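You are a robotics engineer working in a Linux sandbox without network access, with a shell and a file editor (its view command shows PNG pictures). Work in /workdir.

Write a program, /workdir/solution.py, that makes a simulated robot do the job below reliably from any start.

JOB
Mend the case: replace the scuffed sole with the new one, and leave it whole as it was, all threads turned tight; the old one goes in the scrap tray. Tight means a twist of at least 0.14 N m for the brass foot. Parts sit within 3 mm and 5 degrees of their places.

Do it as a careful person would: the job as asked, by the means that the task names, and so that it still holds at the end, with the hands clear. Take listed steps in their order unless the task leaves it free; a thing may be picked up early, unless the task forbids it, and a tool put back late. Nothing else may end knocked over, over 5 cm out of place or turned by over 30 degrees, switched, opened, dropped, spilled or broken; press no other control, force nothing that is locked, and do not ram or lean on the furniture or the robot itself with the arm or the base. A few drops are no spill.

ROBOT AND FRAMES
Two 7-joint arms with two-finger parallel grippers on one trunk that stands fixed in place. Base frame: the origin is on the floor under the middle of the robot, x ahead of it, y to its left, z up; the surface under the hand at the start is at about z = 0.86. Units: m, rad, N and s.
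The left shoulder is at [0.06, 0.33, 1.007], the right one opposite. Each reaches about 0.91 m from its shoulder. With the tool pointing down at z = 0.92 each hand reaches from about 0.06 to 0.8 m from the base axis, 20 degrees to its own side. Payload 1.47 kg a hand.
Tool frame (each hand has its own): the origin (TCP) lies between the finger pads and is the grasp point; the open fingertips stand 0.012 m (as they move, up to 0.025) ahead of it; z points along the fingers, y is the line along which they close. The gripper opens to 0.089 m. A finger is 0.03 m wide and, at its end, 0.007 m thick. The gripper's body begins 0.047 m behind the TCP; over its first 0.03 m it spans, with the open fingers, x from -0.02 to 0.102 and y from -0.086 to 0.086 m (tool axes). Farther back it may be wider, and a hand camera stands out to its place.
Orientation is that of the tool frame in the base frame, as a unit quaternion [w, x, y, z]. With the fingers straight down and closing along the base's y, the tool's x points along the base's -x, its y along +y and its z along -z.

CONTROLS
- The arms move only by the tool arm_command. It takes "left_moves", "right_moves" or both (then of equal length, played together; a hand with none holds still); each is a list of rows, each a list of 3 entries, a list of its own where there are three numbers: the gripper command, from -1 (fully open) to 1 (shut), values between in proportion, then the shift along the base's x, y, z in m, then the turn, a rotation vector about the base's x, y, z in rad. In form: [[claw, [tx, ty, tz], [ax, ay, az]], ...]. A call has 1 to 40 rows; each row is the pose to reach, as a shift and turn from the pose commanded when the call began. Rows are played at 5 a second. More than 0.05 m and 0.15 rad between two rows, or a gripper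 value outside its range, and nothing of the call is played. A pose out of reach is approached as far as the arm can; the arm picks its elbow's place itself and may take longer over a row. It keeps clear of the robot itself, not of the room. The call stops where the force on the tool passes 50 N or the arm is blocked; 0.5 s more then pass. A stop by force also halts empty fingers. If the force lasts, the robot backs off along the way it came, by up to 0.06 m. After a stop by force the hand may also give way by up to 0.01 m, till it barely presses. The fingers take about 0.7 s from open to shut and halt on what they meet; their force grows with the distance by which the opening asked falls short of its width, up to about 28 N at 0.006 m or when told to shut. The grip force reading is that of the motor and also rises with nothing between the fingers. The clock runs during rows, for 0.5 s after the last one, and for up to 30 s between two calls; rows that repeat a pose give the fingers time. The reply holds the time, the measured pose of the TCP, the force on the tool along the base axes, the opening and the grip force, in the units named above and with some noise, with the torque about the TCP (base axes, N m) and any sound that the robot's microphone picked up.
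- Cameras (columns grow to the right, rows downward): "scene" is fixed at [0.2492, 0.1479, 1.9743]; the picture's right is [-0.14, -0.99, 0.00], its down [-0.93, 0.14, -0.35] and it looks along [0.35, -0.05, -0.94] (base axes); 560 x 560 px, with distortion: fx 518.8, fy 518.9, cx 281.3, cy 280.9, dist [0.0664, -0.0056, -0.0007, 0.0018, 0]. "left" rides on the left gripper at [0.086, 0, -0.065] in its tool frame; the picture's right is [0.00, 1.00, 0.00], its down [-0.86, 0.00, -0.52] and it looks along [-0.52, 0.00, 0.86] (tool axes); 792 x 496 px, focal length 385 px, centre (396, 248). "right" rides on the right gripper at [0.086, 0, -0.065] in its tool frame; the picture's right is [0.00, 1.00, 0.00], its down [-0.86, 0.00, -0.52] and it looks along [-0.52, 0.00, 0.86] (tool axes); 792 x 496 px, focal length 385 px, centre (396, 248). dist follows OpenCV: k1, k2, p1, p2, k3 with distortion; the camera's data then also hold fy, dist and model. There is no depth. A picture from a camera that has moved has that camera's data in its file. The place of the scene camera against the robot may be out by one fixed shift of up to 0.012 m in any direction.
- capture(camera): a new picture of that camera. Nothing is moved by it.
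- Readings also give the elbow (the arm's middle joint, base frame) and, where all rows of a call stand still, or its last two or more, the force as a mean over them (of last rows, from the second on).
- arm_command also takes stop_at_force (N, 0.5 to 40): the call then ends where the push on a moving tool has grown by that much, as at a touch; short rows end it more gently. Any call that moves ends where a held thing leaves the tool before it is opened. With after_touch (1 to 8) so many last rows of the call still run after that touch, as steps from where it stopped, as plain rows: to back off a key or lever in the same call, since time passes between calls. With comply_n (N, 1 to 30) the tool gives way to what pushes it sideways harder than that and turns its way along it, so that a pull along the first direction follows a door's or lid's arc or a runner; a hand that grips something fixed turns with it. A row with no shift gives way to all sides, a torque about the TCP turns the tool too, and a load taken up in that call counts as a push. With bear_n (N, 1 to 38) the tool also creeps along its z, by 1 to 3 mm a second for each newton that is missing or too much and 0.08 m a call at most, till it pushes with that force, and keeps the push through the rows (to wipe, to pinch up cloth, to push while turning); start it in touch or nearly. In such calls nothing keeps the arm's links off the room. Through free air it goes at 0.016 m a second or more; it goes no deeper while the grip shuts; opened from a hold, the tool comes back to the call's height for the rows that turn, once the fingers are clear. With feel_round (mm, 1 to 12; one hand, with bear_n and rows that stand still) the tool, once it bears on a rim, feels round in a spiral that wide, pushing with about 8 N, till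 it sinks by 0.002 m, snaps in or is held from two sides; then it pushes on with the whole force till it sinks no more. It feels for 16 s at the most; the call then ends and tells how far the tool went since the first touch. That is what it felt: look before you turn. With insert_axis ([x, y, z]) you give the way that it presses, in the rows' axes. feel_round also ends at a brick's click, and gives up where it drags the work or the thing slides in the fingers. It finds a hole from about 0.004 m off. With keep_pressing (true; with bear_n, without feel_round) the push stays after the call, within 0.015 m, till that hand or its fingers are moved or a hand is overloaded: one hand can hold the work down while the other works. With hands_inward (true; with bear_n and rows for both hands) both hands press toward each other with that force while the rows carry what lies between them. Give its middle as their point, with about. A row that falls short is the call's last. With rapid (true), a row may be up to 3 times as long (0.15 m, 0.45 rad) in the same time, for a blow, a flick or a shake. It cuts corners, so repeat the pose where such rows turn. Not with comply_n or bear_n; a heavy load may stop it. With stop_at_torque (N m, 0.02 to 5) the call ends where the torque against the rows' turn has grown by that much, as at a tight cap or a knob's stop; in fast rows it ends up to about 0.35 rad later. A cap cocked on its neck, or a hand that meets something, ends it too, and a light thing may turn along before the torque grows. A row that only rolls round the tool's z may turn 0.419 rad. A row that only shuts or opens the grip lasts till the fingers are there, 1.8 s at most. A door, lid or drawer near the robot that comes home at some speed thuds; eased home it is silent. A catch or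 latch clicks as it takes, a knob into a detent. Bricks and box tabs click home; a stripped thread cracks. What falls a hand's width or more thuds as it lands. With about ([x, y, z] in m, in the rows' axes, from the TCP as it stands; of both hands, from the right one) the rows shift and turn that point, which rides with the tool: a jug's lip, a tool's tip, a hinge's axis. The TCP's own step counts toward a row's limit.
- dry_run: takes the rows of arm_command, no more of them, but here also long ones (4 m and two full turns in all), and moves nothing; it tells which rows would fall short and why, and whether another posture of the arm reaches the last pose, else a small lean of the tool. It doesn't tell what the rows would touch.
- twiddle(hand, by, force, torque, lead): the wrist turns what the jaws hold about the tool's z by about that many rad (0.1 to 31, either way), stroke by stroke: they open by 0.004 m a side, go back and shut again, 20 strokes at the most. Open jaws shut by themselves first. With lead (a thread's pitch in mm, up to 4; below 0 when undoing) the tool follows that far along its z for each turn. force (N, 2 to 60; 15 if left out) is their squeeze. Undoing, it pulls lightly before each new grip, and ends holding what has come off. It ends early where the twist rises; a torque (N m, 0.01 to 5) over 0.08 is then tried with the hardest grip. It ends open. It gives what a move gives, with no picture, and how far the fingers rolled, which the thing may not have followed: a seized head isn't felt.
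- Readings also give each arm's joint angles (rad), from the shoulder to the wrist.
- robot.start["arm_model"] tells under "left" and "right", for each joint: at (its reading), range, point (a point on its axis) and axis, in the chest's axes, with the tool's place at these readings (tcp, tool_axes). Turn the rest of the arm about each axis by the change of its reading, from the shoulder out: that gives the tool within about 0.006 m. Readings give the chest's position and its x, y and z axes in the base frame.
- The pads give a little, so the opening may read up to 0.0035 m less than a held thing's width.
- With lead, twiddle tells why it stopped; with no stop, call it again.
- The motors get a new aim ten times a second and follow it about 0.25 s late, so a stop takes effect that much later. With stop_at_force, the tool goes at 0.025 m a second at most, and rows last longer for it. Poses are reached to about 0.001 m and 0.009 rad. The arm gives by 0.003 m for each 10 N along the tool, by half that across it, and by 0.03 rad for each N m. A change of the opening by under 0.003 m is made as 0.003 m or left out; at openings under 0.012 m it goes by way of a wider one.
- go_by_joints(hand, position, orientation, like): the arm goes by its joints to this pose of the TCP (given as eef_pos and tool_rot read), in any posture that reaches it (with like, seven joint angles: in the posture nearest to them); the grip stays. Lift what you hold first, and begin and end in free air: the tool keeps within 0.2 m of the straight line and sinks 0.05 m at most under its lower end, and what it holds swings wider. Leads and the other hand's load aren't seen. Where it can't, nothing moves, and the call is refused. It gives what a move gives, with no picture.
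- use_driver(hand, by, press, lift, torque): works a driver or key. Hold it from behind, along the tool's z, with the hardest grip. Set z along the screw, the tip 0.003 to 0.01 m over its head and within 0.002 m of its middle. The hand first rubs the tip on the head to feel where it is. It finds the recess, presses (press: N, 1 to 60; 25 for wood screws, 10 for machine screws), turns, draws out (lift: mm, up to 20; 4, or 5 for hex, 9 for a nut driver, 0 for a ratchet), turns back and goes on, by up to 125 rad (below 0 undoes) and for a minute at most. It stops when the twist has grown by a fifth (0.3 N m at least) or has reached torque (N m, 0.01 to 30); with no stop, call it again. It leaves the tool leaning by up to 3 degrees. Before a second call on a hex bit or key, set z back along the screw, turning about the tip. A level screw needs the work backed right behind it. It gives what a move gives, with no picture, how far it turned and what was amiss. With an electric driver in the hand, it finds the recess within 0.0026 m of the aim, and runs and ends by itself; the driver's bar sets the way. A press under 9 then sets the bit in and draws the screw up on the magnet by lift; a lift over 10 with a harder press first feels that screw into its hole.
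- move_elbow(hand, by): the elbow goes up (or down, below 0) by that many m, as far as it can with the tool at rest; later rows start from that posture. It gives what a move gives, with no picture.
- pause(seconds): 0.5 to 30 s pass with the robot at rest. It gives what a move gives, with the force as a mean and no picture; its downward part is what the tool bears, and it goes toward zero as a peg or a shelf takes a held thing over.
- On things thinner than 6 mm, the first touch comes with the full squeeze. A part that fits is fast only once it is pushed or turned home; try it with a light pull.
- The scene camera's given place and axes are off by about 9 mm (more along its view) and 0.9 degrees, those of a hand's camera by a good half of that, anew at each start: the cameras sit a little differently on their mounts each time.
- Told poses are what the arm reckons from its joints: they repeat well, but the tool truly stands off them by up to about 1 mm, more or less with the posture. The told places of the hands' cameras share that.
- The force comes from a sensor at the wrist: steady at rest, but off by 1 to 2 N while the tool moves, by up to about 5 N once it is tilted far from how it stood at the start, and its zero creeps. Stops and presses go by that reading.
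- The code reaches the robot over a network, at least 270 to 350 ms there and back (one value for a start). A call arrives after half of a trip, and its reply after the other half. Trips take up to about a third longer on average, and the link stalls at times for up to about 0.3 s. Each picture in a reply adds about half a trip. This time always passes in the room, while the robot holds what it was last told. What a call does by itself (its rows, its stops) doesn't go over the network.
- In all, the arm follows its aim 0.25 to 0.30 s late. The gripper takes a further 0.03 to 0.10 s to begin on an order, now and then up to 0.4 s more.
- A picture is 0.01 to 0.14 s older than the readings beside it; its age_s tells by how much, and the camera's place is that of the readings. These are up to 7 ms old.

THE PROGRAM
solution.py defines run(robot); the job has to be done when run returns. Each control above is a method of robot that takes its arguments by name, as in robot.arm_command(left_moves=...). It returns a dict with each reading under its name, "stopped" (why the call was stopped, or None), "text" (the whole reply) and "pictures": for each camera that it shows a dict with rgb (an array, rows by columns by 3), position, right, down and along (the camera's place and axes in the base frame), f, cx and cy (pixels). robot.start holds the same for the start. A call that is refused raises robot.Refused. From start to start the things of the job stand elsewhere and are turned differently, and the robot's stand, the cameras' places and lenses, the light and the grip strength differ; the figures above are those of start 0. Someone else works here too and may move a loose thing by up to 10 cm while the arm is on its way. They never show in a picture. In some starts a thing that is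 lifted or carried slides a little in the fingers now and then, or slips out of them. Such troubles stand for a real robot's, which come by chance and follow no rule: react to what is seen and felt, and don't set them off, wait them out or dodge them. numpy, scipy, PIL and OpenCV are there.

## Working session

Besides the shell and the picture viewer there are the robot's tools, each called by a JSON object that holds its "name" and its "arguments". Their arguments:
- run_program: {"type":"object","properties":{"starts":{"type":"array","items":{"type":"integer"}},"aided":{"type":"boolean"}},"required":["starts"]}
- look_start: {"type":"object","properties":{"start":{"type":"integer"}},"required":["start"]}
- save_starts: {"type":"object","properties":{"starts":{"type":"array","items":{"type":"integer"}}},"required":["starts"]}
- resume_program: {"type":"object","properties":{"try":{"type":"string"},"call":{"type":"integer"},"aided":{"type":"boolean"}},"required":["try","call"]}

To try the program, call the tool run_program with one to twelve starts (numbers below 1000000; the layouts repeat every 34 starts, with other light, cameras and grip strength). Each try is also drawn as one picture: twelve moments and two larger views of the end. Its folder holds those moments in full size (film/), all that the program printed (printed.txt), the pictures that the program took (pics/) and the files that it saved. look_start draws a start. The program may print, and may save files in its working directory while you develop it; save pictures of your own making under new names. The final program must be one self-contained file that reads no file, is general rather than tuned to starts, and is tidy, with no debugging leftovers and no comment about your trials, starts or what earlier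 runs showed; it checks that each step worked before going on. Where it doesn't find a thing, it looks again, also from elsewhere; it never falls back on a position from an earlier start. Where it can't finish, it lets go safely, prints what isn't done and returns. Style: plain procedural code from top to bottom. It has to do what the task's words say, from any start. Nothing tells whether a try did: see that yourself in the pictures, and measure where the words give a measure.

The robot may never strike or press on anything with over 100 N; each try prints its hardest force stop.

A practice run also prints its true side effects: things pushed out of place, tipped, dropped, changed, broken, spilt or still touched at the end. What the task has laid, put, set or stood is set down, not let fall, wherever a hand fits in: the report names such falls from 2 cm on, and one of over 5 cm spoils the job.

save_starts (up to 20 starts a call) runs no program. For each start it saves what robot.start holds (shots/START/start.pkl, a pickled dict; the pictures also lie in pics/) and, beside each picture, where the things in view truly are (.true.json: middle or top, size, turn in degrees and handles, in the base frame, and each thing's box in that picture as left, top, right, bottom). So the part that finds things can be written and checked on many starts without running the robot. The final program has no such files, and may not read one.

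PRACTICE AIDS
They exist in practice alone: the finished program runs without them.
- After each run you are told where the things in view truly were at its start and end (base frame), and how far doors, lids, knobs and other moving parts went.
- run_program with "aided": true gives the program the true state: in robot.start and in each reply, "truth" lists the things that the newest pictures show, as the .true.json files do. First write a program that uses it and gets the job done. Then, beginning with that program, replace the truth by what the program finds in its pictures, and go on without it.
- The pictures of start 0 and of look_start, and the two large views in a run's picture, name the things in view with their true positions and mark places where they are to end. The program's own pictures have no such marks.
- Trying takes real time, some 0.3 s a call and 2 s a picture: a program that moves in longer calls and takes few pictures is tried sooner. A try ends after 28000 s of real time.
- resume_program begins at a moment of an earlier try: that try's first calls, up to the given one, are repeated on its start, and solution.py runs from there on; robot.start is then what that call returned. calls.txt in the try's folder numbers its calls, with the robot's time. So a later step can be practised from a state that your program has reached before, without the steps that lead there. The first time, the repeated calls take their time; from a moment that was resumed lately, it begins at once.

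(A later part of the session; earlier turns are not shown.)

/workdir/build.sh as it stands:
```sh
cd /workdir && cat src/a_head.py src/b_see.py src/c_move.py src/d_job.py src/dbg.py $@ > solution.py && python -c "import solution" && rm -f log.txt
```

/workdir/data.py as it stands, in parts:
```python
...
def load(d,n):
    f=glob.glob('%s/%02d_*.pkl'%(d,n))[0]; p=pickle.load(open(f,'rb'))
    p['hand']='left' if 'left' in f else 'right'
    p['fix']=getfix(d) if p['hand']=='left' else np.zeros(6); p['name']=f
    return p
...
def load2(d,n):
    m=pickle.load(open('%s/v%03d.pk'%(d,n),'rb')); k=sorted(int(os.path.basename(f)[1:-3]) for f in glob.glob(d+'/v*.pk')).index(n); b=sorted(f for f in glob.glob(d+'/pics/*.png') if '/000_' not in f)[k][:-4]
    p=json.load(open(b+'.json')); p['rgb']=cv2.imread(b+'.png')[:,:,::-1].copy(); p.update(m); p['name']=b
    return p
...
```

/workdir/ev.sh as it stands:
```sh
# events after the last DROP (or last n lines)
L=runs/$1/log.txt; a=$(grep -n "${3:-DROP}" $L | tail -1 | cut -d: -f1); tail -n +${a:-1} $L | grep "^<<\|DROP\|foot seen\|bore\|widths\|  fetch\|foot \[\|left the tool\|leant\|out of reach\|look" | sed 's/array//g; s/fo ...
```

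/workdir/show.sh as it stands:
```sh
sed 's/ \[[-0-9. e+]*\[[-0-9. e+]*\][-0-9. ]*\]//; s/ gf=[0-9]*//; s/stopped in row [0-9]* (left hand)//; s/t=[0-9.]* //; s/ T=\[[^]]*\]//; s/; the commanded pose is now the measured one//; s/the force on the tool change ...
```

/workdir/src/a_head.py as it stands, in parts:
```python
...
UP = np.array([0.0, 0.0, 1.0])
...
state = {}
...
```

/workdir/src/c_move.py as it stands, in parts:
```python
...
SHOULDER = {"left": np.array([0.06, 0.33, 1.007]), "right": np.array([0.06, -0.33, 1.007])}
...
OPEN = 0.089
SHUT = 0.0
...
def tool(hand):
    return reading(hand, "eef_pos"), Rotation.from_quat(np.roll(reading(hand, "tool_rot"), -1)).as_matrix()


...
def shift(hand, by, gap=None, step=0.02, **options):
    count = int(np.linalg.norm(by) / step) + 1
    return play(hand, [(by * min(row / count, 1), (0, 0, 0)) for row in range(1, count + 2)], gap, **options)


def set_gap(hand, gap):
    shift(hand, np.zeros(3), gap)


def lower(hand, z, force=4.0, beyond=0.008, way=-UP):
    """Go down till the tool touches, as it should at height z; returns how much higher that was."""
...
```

View /workdir/pics/a.png

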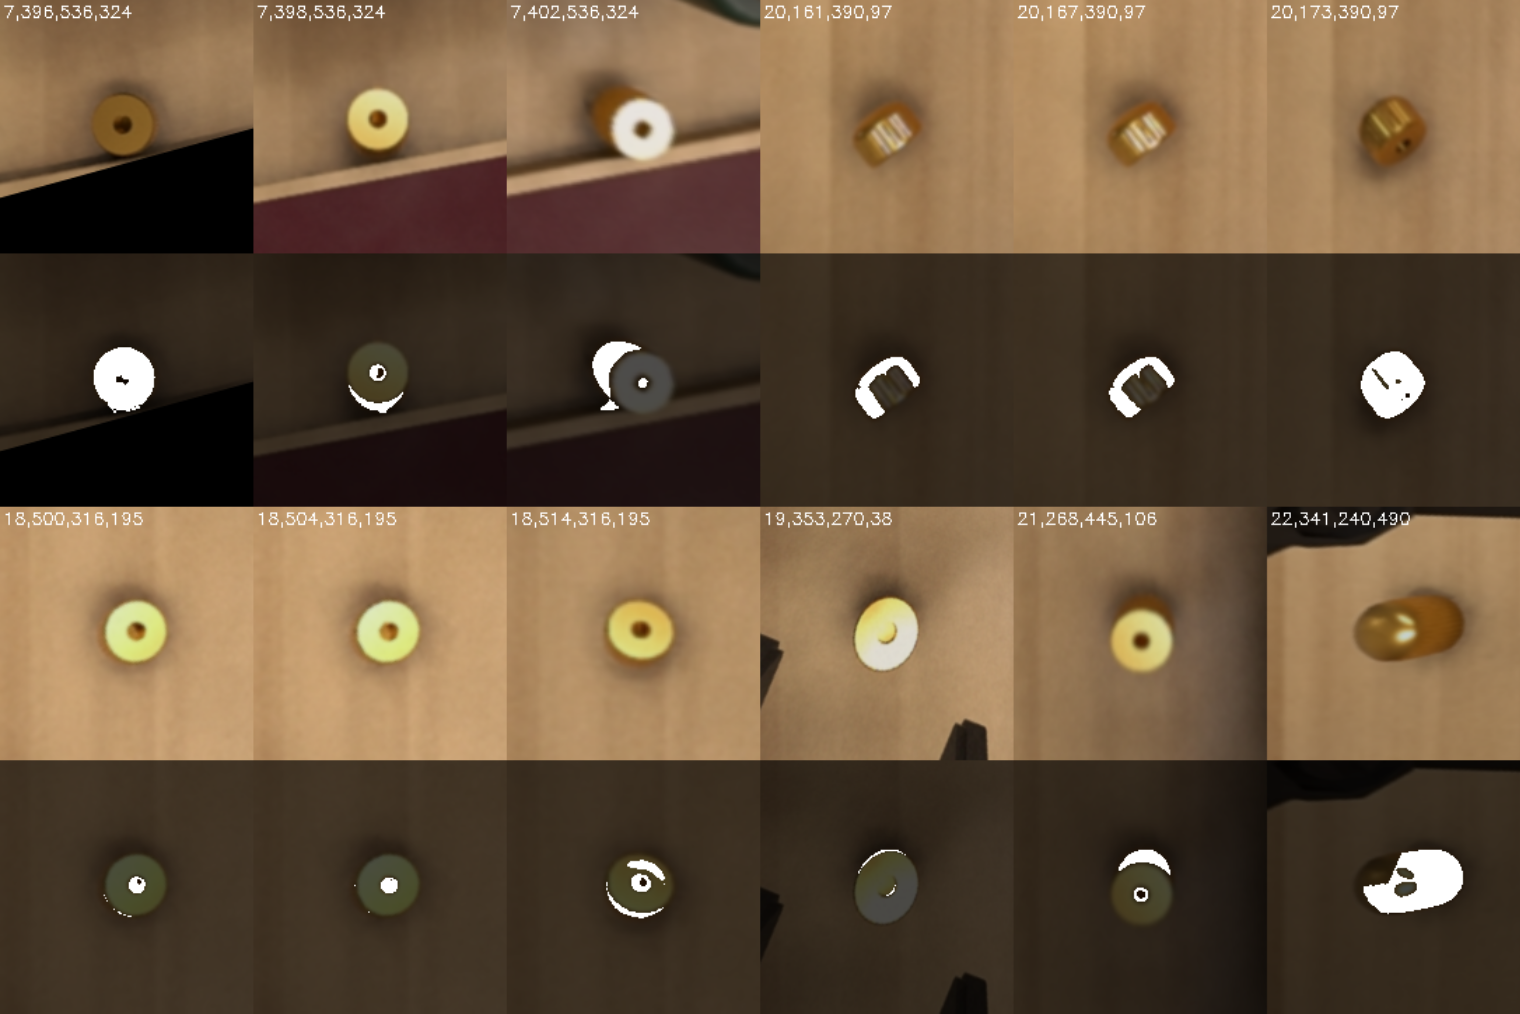

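```bash
cd /workdir && cat > t11.py <<'E'
import pickle,glob,sys,numpy as np,os
for d in sys.argv[1:]:
    last={}; out=[]
    for f in sorted(glob.glob(d+'/v*.pk')):
        p=pickle.load(open(f,'rb')); n=int(os.path.basename(f)[1:-3])
        for x in p['truth'] or []:
            if 'centre' in x and x['name'] in ('case','new sole','scrap tray','repair board') or 'centre' in x and x['name'].endswith('case'):
                c=np.array(x['centre']); k=x['name']
                if k in last and (np.linalg.norm(c-last[k][0])>0.002 or abs(x['yaw']-last[k][2])>1.5) and not (k=='new sole' and c[2]>0.89 or k=='new sole' and last[k][0][2]>0.89):
                    out.append('%s #%d-%d %s %d (%s)'%(k[:6],last[k][1],n,np.round((c-last[k][0])*1000).astype(int)[:2],x['yaw']-last[k][2],p['who'][5:40].split('<run')[0]))
                last[k]=c,n,x['yaw']
    print(d[5:],'; '.join(out[:5]))
E
python t11.py runs/01[023]_*
```

```text
010_start22 green  #493-512 [3 1] 1 (find<find_case)
010_start32 green  #13-25 [-25  16] 0 (find<find_case); green  #476-491 [-4 -3] -5 (find<find_case); green  #623-635 [31 -7] 0 (find<find_case)
010_start9 green  #353-372 [-1  1] -6 (find<find_case); green  #430-449 [ 0 -2] -4 (find<find_case)
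012_start0 green  #13-25 [-17  22] 0 (find<find_case); green  #508-520 [ 15 -21] 0 (find<find_case)
012_start1 green  #13-25 [-42  53] -1 (find<find_case); green  #522-534 [ 40 -49] 0 (find<find_case)
012_start10 
012_start11 green  #13-25 [-56  18] 0 (find<find_case)
012_start12 green  #13-25 [-63  22] 0 (find<find_case)
012_start15 green  #13-25 [-55  51] 0 (find<find_case); green  #699-711 [ 55 -52] 0 (find<find_case)
012_start2 green  #13-25 [-59  38] 1 (find<find_case); green  #486-498 [ 57 -34] 0 (find<find_case)
012_start22 
012_start3 green  #13-25 [-38   7] 0 (find<find_case); green  #330-381 [-1  2] 0 (find<find_case); green  #546-558 [ 38 -10] 0 (find<find_case)
012_start5 green  #13-25 [-50  30] -1 (find<find_case); green  #462-486 [1 2] 0 (find<find_case); green  #486-498 [ 47 -30] 0 (find<find_case)
012_start6 green  #13-25 [-26  10] -1 (find<find_case); green  #486-498 [ 24 -12] 0 (find<find_case)
012_start8 green  #67-82 [ 2 -2] -1 (find_foot<pick_foot)
013_start13 
013_start14 
013_start16 green  #13-27 [-51   9] 0 (find<find_case)
013_start17 green  #19-31 [-29  10] 0 (find<find_case)
013_start18 
013_start19 green  #13-25 [-22  20] 0 (find<find_case); new so #386-404 [9 5] -3 (find_foot<pick_foot); repair #386-404 [8 7] -2 (find_foot<pick_foot)
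013_start20 
013_start21 green  #13-27 [-68  31] 0 (find<find_case)
013_start4 green  #234-250 [-10  22] 13 (find_foot<pick_foot); green  #427-437 [-3 -1] 0 (find_foot<pick_foot); green  #465-477 [-42  -6] -8 (find_foot<pick_foot); green  #477-490 [-24 -46] -12 (find_foot<pick_foot); green  #492-505 [-60 -34] -15 (find_foot<pick_foot)
013_start7 
```

```bash
cd /workdir && awk '/^#234 /,/^#250 /' runs/013_start4/log.txt | sh show.sh 170 | cut -c1-200; echo; awk '/^#386 /,/^#404 /' runs/013_start19/log.txt | sh show.sh 170
```

```text
#234 look left look<find_foot<pick_foot
     foot seen [562.  264.2 965. ]
>> fetch_foot
     fetch 112.0 -0.37 0.042 0.005
#235 l 4r -> p=[ 551.2  291.1 1050.1] f=112.59 l=21.77 F=[-0.4, 0.0, -0.7] gap=0.0400 j=-0.1,-0.1,-0.0,1.9,0.4,1.2,1.8  
#236 l 2r -> p=[ 550.9  290.4 1033.6] f=112.49 l=21.60 F=[-0.6, 0.4, -1.1] gap=0.0400 j=-0.1,-0.1,-0.0,2.0,0.4,1.1,1.7  
#237 l 2r -> p=[ 551.1  289.4 1031.9] f=112.49 l=21.60 F=[-0.2, 0.3, -1.0] gap=0.0400 j=-0.1,-0.1,0.0,2.0,0.4,1.1,1.7  
#238 l 17r{'_force': 4.0} -> p=[558.1 275.2 992.5] f=112.49 l=21.60 F=[-0.2, 0.0, -0.1] gap=0.0400 j=-0.0,-0.0,0.0,2.0,0.4,1.0,1.7 : TOUCH
#239 l 2r -> p=[557.2 275.8 993.5] f=112.49 l=21.60 F=[-0.2, 0.4, -0.9] gap=0.0404 j=-0.0,-0.0,0.0,2.0,0.4,1.0,1.7  
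#240 l 2r -> p=[557.1 275.8 993.9] f=112.00 l=21.72 F=[-0.6, 0.8, 0.3] gap=0.0272 j=-0.0,-0.0,0.0,2.0,0.4,1.0,1.7  
#241 l 10r{'_force': 9} -> p=[ 551.7  289.1 1030.3] f=112.49 l=21.60 F=[-0.3, 0.4, -1.2] gap=0.0236 j=-0.1,-0.1,0.0,2.0,0.4,1.1,1.7  
#242 l 2r -> p=[ 551.5  289.  1049.3] f=112.49 l=21.60 F=[-0.4, 0.6, -0.8] gap=0.0236 j=-0.1,-0.1,-0.0,1.9,0.4,1.2,1.8  
#243 l 31r -> p=[ 392.1  173.8 1049.9] f=-67.32 l=21.94 F=[0.0, 0.4, -0.5] gap=0.0236 j=0.3,-0.1,0.2,1.9,-0.2,1.7,-0.6  
#244 l 4r -> p=[392.2 174.2 930.7] f=-67.15 l=21.93 F=[-0.4, 0.3, -1.0] gap=0.0236 j=0.3,-0.1,0.2,2.2,-0.2,1.3,-0.5  
#245 l 20r{'_force': 4.0} -> p=[392.7 173.5 888.7] f=-67.15 l=21.93 F=[0.1, 0.1, -0.3] gap=0.0236 j=0.3,0.0,0.2,2.3,-0.2,1.2,-0.5 : TOUCH
#246 l 2r -> p=[392.7 173.6 888.7] f=-67.15 l=21.93 F=[-0.1, 0.2, -0.5] gap=0.0356 j=0.3,0.0,0.2,2.3,-0.2,1.2,-0.5  
#247 l 4r -> p=[398.3 159.3 926. ] f=-67.15 l=21.78 F=[0.1, 0.7, -0.4] gap=0.0356 j=0.3,-0.0,0.2,2.1,-0.2,1.3,-0.5  
<< fetch_foot   foot 391 185 868 71/180; foot 585 145 980 -71/0; foot 621 331 980 -71/0; foot 340 400 868 -20/0; scu 603 238 974 -71/0; tray 576 -98 875 -95/0
#248 l 3r -> p=[ 397.7  159.7 1049.8] f=-67.35 l=21.32 F=[-0.1, 0.6, -0.6] gap=0.0596 j=0.3,-0.1,0.2,1.9,-0.2,1.7,-0.6  
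#249 l 5r -> p=[ 390.1  180.4 1049.8] f=-24.71 l=0.11 F=[-0.5, 0.2, -0.8] gap=0.0596 j=0.2,-0.4,0.2,2.2,0.1,1.3,-0.1  
#250 look left look<find_foot<pick_foot

#386 look left look<pick_foot<g
     foot [367.2 314.9 860. ] [-2.2 -0.4  0. ] 1.0
     bore 0.29
#387 l 3r -> p=[367.3 314.9 922.2] f=-0.23 l=0.11 F=[-0.1, 0.5, 0.6] gap=0.0436 j=-0.2,-0.5,0.3,2.7,0.2,1.0,-0.1  
#388 l 17r{'_force': 4.0} -> p=[367.4 314.5 883.8] f=-0.23 l=0.11 F=[-0.3, 0.7, 1.5] gap=0.0436 j=-0.2,-0.5,0.3,2.7,0.2,0.9,-0.1 : TOUCH
#389 l 2r -> p=[367.5 314.5 885.8] f=-0.23 l=0.23 F=[0.0, 0.4, 0.6] gap=0.0436 j=-0.2,-0.5,0.3,2.7,0.2,0.9,-0.1  
#390 l 2r -> p=[367.4 314.5 885.7] f=-0.23 l=0.11 F=[0.1, 0.2, 0.6] gap=0.0220 j=-0.2,-0.5,0.3,2.7,0.2,0.9,-0.1  
#391 l 2r -> p=[367.4 314.5 885.7] f=-0.23 l=0.11 F=[0.1, 0.4, 0.6] gap=0.0382 j=-0.2,-0.5,0.3,2.7,0.2,0.9,-0.1  
#392 l 6r -> p=[367.7 314.6 886.2] f=90.00 l=0.26 F=[-0.2, 0.2, 0.9] gap=0.0382 j=-0.5,-0.5,0.6,2.7,0.3,0.9,1.3  
#393 l 2r -> p=[367.5 314.7 885.4] f=89.84 l=0.26 F=[-0.2, 0.5, 0.7] gap=0.0220 j=-0.5,-0.5,0.6,2.7,0.3,0.9,1.3  
     widths [array(0.022), array(0.022)]
#394 l 2r -> p=[367.6 314.7 885.5] f=89.84 l=0.26 F=[-0.3, 0.4, 0.7] gap=0.0382 j=-0.5,-0.5,0.6,2.7,0.3,0.9,1.3  
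#395 l 6r -> p=[367.3 314.8 885.7] f=-0.46 l=0.00 F=[0.1, 0.4, 0.8] gap=0.0382 j=-0.2,-0.5,0.3,2.7,0.2,0.9,-0.1  
#396 l 2r -> p=[367.3 314.9 885.9] f=-0.34 l=0.00 F=[0.4, 0.6, 1.0] gap=0.0220 j=-0.2,-0.5,0.3,2.7,0.2,0.9,-0.1  
     widths [array(0.022), array(0.022), array(0.022)]
#397 l 8r{'_force': 9} -> p=[367.2 314.5 905.4] f=-0.34 l=0.00 F=[0.1, 0.5, 0.0] gap=0.0220 j=-0.2,-0.5,0.3,2.7,0.1,1.0,-0.1  
<< pick_foot   foot 367 315 888 -57/0; foot 449 -51 980 -90/0; foot 542 114 980 -90/0; foot 345 440 868 8/0; scu 496 32 974 -90/0
     GOT 3 38 [([367, 315, 888], 0), ([449, -51, 980], 0), ([542, 114, 980], 0), ([345, 440, 868], 0)]
#398 l 5r -> p=[ 367.2  315.4 1050.5] f=-0.34 l=0.00 F=[0.3, 0.3, 0.1] gap=0.0220 j=-0.2,-0.6,0.2,2.3,0.1,1.4,-0.1  
#399 l 6r -> p=[ 340.2  375.2 1050. ] f=30.74 l=0.16 F=[0.2, 0.5, 0.2] gap=0.0220 j=-0.4,-0.7,0.2,2.4,0.1,1.4,0.3  
#400 l 11r -> p=[ 427.8   27.2 1049.8] f=30.74 l=0.00 F=[0.4, 0.5, 0.4] gap=0.0360 j=-0.3,-0.0,1.0,1.8,0.0,1.3,1.2  heard: thud, thud
#401 l 2r -> p=[ 428.5   27.9 1050.2] f=30.74 l=0.11 F=[0.0, 0.0, 0.8] gap=0.0360 j=-0.3,-0.0,1.0,1.8,0.0,1.3,1.2  
#402 l 4r -> p=[ 428.5   27.9 1089.8] f=30.74 l=0.11 F=[0.1, 0.4, 0.4] gap=0.0360 j=-0.3,-0.0,1.0,1.7,0.0,1.4,1.2  
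     DROP 4 [428.  27. 860.] 0.82
>> pick_foot
#403 l 12r -> p=[ 428.    27.5 1050.1] f=-176.22 l=0.11 F=[0.1, 0.4, 0.7] gap=0.0601 j=-0.2,-0.0,0.9,1.8,0.0,1.3,-2.4  
#404 look left look<find_foot<pick_foot
```

```bash
cd /workdir && ls runs/013_start4 | grep -v "^v" ; sed -n 234,246p runs/013_start4/calls.txt | cut -c1-300; cat runs/013_start4/printed.txt | tail -5
```

```text
bare.pk
calls.txt
film
film.png
log.txt
pics
printed.txt
solution.py
234 467.5 s capture
235 469.5 s arm_command
236 470.8 s arm_command
237 472.1 s arm_command
238 475.7 s arm_command
239 476.9 s arm_command
240 478.5 s arm_command
241 481.4 s arm_command
242 482.7 s arm_command
243 489.8 s arm_command
244 491.5 s arm_command
245 495.1 s arm_command
246 496.6 s arm_command
got 0 115; got 1 64; got 2 241; got 3 65; Not done: a foot could not be picked up
```

```bash
cd /workdir && cat > src/x3.py <<'E'


def run(robot):
    state.update({"robot": robot, "reading": robot.start, "gap": {"left": 0.04, "right": OPEN}, "correction": {"left": np.zeros(6)}})
    state["aim"] = {hand: tool(hand) for hand in SHOULDER}
    def show(t):
        r = robot.capture(camera="scene")
        print(t, [(x["name"][:5], np.round(np.array(x["centre"]) * 1000).astype(int).tolist(), round(x["yaw"]), x.get("tilt")) for x in r["truth"] if "centre" in x and ("case" in x["name"] or "foot" in x["name"] and abs(x["centre"][0] - .56) < .02)])
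    show("237")
    ahead = tool("left")[1][:, 2]
    lower("left", 0.99, beyond=0.012, way=ahead); show("238")
    shift("left", UP * 0.001); set_gap("left", SHUT); show("240")
    shift("left", -0.04 * ahead, step=0.005, stop_at_force=9); show("241")
E
sh build.sh src/x3.py
```

```text
(no output)
```

{"name": "resume_program", "arguments": {"try": "013_start4", "call": 237, "aided": true}}

```text
start 4: the program ran to its end; ended at 483 s after 8 calls; force stops 0; side effects: vanity foot is still touched; picture: runs/016_start4/film.png
truly, at the start (base frame, m): green vanity case middle [0.609, 0.214, 0.92], turned -84.0 degrees; new sole middle [0.758, 0.554, 0.882], turned -27.0 degrees; guard rim middle [0.613, 0.215, 0.968], turned -84.0 degrees; brass foot middle [0.557, 0.291, 0.98], turned -84.0 degrees; brass foot middle [0.575, 0.128, 0.98], turned -84.0 degrees; brass foot middle [0.651, 0.301, 0.98], turned -84.0 degrees; brass foot middle [0.669, 0.138, 0.98], turned -84.0 degrees; scuffed sole middle [0.613, 0.215, 0.974], turned -84.0 degrees; scrap tray top [0.576, -0.098, 0.863], turned -95.0 degrees; scrap tray middle [0.576, -0.098, 0.875], turned -95.0 degrees
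truly, at the end (base frame, m): green vanity case middle [0.606, 0.236, 0.92], turned -76.0 degrees; new sole middle [0.758, 0.554, 0.882], turned -27.0 degrees; guard rim middle [0.611, 0.237, 0.968], turned -76.0 degrees; brass foot middle [0.557, 0.273, 1.004], turned -110.0 degrees; brass foot middle [0.585, 0.146, 0.98], turned -76.0 degrees; brass foot middle [0.637, 0.328, 0.98], turned -76.0 degrees; brass foot middle [0.34, 0.4, 0.868], turned -20.0 degrees; scuffed sole middle [0.611, 0.237, 0.974], turned -76.0 degrees; scrap tray top [0.576, -0.098, 0.863], turned -95.0 degrees; repair board middle [0.633, 0.522, 0.864], turned -103.0 degrees; scrap tray middle [0.576, -0.098, 0.875], turned -95.0 degrees
237 [('green', [609, 214, 920], -84, 0), ('brass', [561, 266, 980], -115, 147), ('brass', [575, 127, 980], -84, 0)]
238 [('green', [609, 214, 920], -84, 0), ('brass', [561, 266, 980], -115, 147), ('brass', [575, 127, 980], -84, 0)]
240 [('green', [609, 214, 920], -84, 0), ('brass', [561, 265, 980], -109, 147), ('brass', [575, 127, 980], -84, 0)]
241 [('green', [606, 236, 920], -76, 0), ('brass', [557, 273, 1004], -110, 156)]
```

```bash
cd /workdir && python - <<'E'
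from tsee import *
for n in (383,386,404):
    try: p=load2('runs/013_start19',n)
    except Exception as e: continue
    print(n,[(x['name'],np.round(np.array(x['centre'])*1000).astype(int).tolist(),x['yaw'],x.get('size')) for x in p['truth'] if 'centre' in x and ('board' in x['name'] or 'foot' in x['name'] and x['centre'][2]<.97)])
E
sh ev.sh 013_start19 12 "DROP 4"
```

```text
383 [('brass foot', [367, 315, 868], -57.0, [0.022, 0.022, 0.016]), ('brass foot', [345, 440, 868], 8.0, [0.022, 0.022, 0.016]), ('repair board', [555, 312, 864], -93.0, [0.28, 0.33, 0.008])]
386 [('brass foot', [367, 315, 868], -57.0, [0.022, 0.022, 0.016]), ('brass foot', [345, 440, 868], 8.0, [0.022, 0.022, 0.016]), ('repair board', [555, 312, 864], -93.0, [0.28, 0.33, 0.008])]
404 [('brass foot', [385, 111, 868], -18.0, [0.022, 0.022, 0.016]), ('brass foot', [345, 440, 868], 8.0, [0.022, 0.022, 0.016]), ('repair board', [563, 319, 864], -95.0, [0.28, 0.33, 0.008])]
DROP 4 [428.  27. 860.] 0.82
#404 foot seen [385.  110.5 860. ]
#406 foot seen [384.9 112.  860. ]
fetch 180.0 -0.37 0.041 0.029
<< fetch_foot   F 268 35 868 97/0; F 449 -51 980 -90/0; F 542 114 980 -90/0; F 345 440 868 8/0
#422 foot seen [269.7  34.1 860. ]
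#425 foot [268.   34.4 860. ] [-1.6  1.3  0. ] 0.95
bore 0.29
widths [(0.0212), (0.0212)]
widths [(0.0212), (0.0212), (0.0212)]
<< pick_foot   F 268 34 887 97/0; F 449 -51 980 -90/0; F 542 114 980 -90/0; F 345 440 868 8/0
DROP 5 [525. 136. 860.] 0.92
```

```bash
cd /workdir && for d in runs/010_* runs/012_* runs/013_*; do awk -v d=$d '/^>>/{f=$2} /left the tool|slid|slip/{ if ($0 !~ /^(>>|<<)/) {n=split($0,a,"j="); printf "%s %s %s %s | %s\n", d, $1,$2,f, substr(a[2],30,110)} }' $d/log.txt; done | cut -c1-200; grep -c "in hand" runs/012_*/log.txt | tr '\n' ' '; grep -h "in hand" runs/012_*/log.txt | sed 's/[][]/ /g' | awk '{m=sqrt($3^2+$4^2+$5^2); r=sqrt($6^2+$7^2+$8^2); if (m>3||r>3) print}'
```

```text
runs/010_start22 #334 t=698.3 put_down | 
runs/010_start22 #441 t=877.3 start_foot | 
runs/012_start0 #71 t=135.4 park_foot | 
runs/012_start8 #63 t=127.0 unscrew | 
runs/012_start8 #137 t=280.6 park_foot | 
runs/012_start8 #407 t=800.9 start_foot | 
runs/013_start13 #135 t=276.5 fetch_foot | stopped in row 3 (left hand): the held thing left the tool; the commanded pose is now the measured one 
runs/013_start13 #409 t=758.8 fetch_foot | stopped in row 8 (left hand): the held thing left the tool; the commanded pose is now the measured one 
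runs/013_start19 #318 t=588.6 fetch_foot |  stopped in row 2 (left hand): the held thing left the tool; the commanded pose is now the measured one 
runs/013_start19 #462 t=856.2 fetch_foot | stopped in row 2 (left hand): the held thing left the tool; the commanded pose is now the measured one 
runs/013_start20 #117 t=247.4 pick_foot | 5 stopped in row 7 (left hand): the held thing left the tool; the commanded pose is now the measured one 
runs/013_start4 #473 t=922.6 fetch_foot | stopped in row 6 (left hand): the held thing left the tool; the commanded pose is now the measured one 
runs/013_start4 #486 t=945.1 fetch_foot | 3 stopped in row 5 (left hand): the held thing left the tool; the commanded pose is now the measured one 
runs/013_start4 #501 t=970.9 fetch_foot | .5 stopped in row 5 (left hand): the held thing left the tool; the commanded pose is now the measured one 
runs/012_start0/log.txt:7 runs/012_start1/log.txt:7 runs/012_start10/log.txt:9 runs/012_start11/log.txt:2 runs/012_start12/log.txt:0 runs/012_start15/log.txt:40 runs/012_start2/log.txt:7 runs/012_start22/log.txt:7 runs/012_start3/log.txt:7 runs/012_start5/log.txt:7 runs/012_start6/log.txt:7 runs/012_start8/log.txt:8      in hand   3.03 -0.   -0.03   -0.14  0.09  0.12  0.99
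     in hand  -7.76  0.13  0.47   -0.03  0.06 -0.08  0.98
     in hand  -3.11  0.04 -0.23    0.05  0.03 -0.23  1.0
     in hand  -3.27  0.41  0.59   -0.31 -0.03  0.13  0.93
     in hand   4.9   0.84 -0.34   -0.14  0.16  0.01  0.99
     in hand  -0.4  -4.01  6.5    -1.55 -0.15 -0.29  0.86
     in hand   0.68  1.2  -3.72   -0.49 -0.02  2.45  0.98
```

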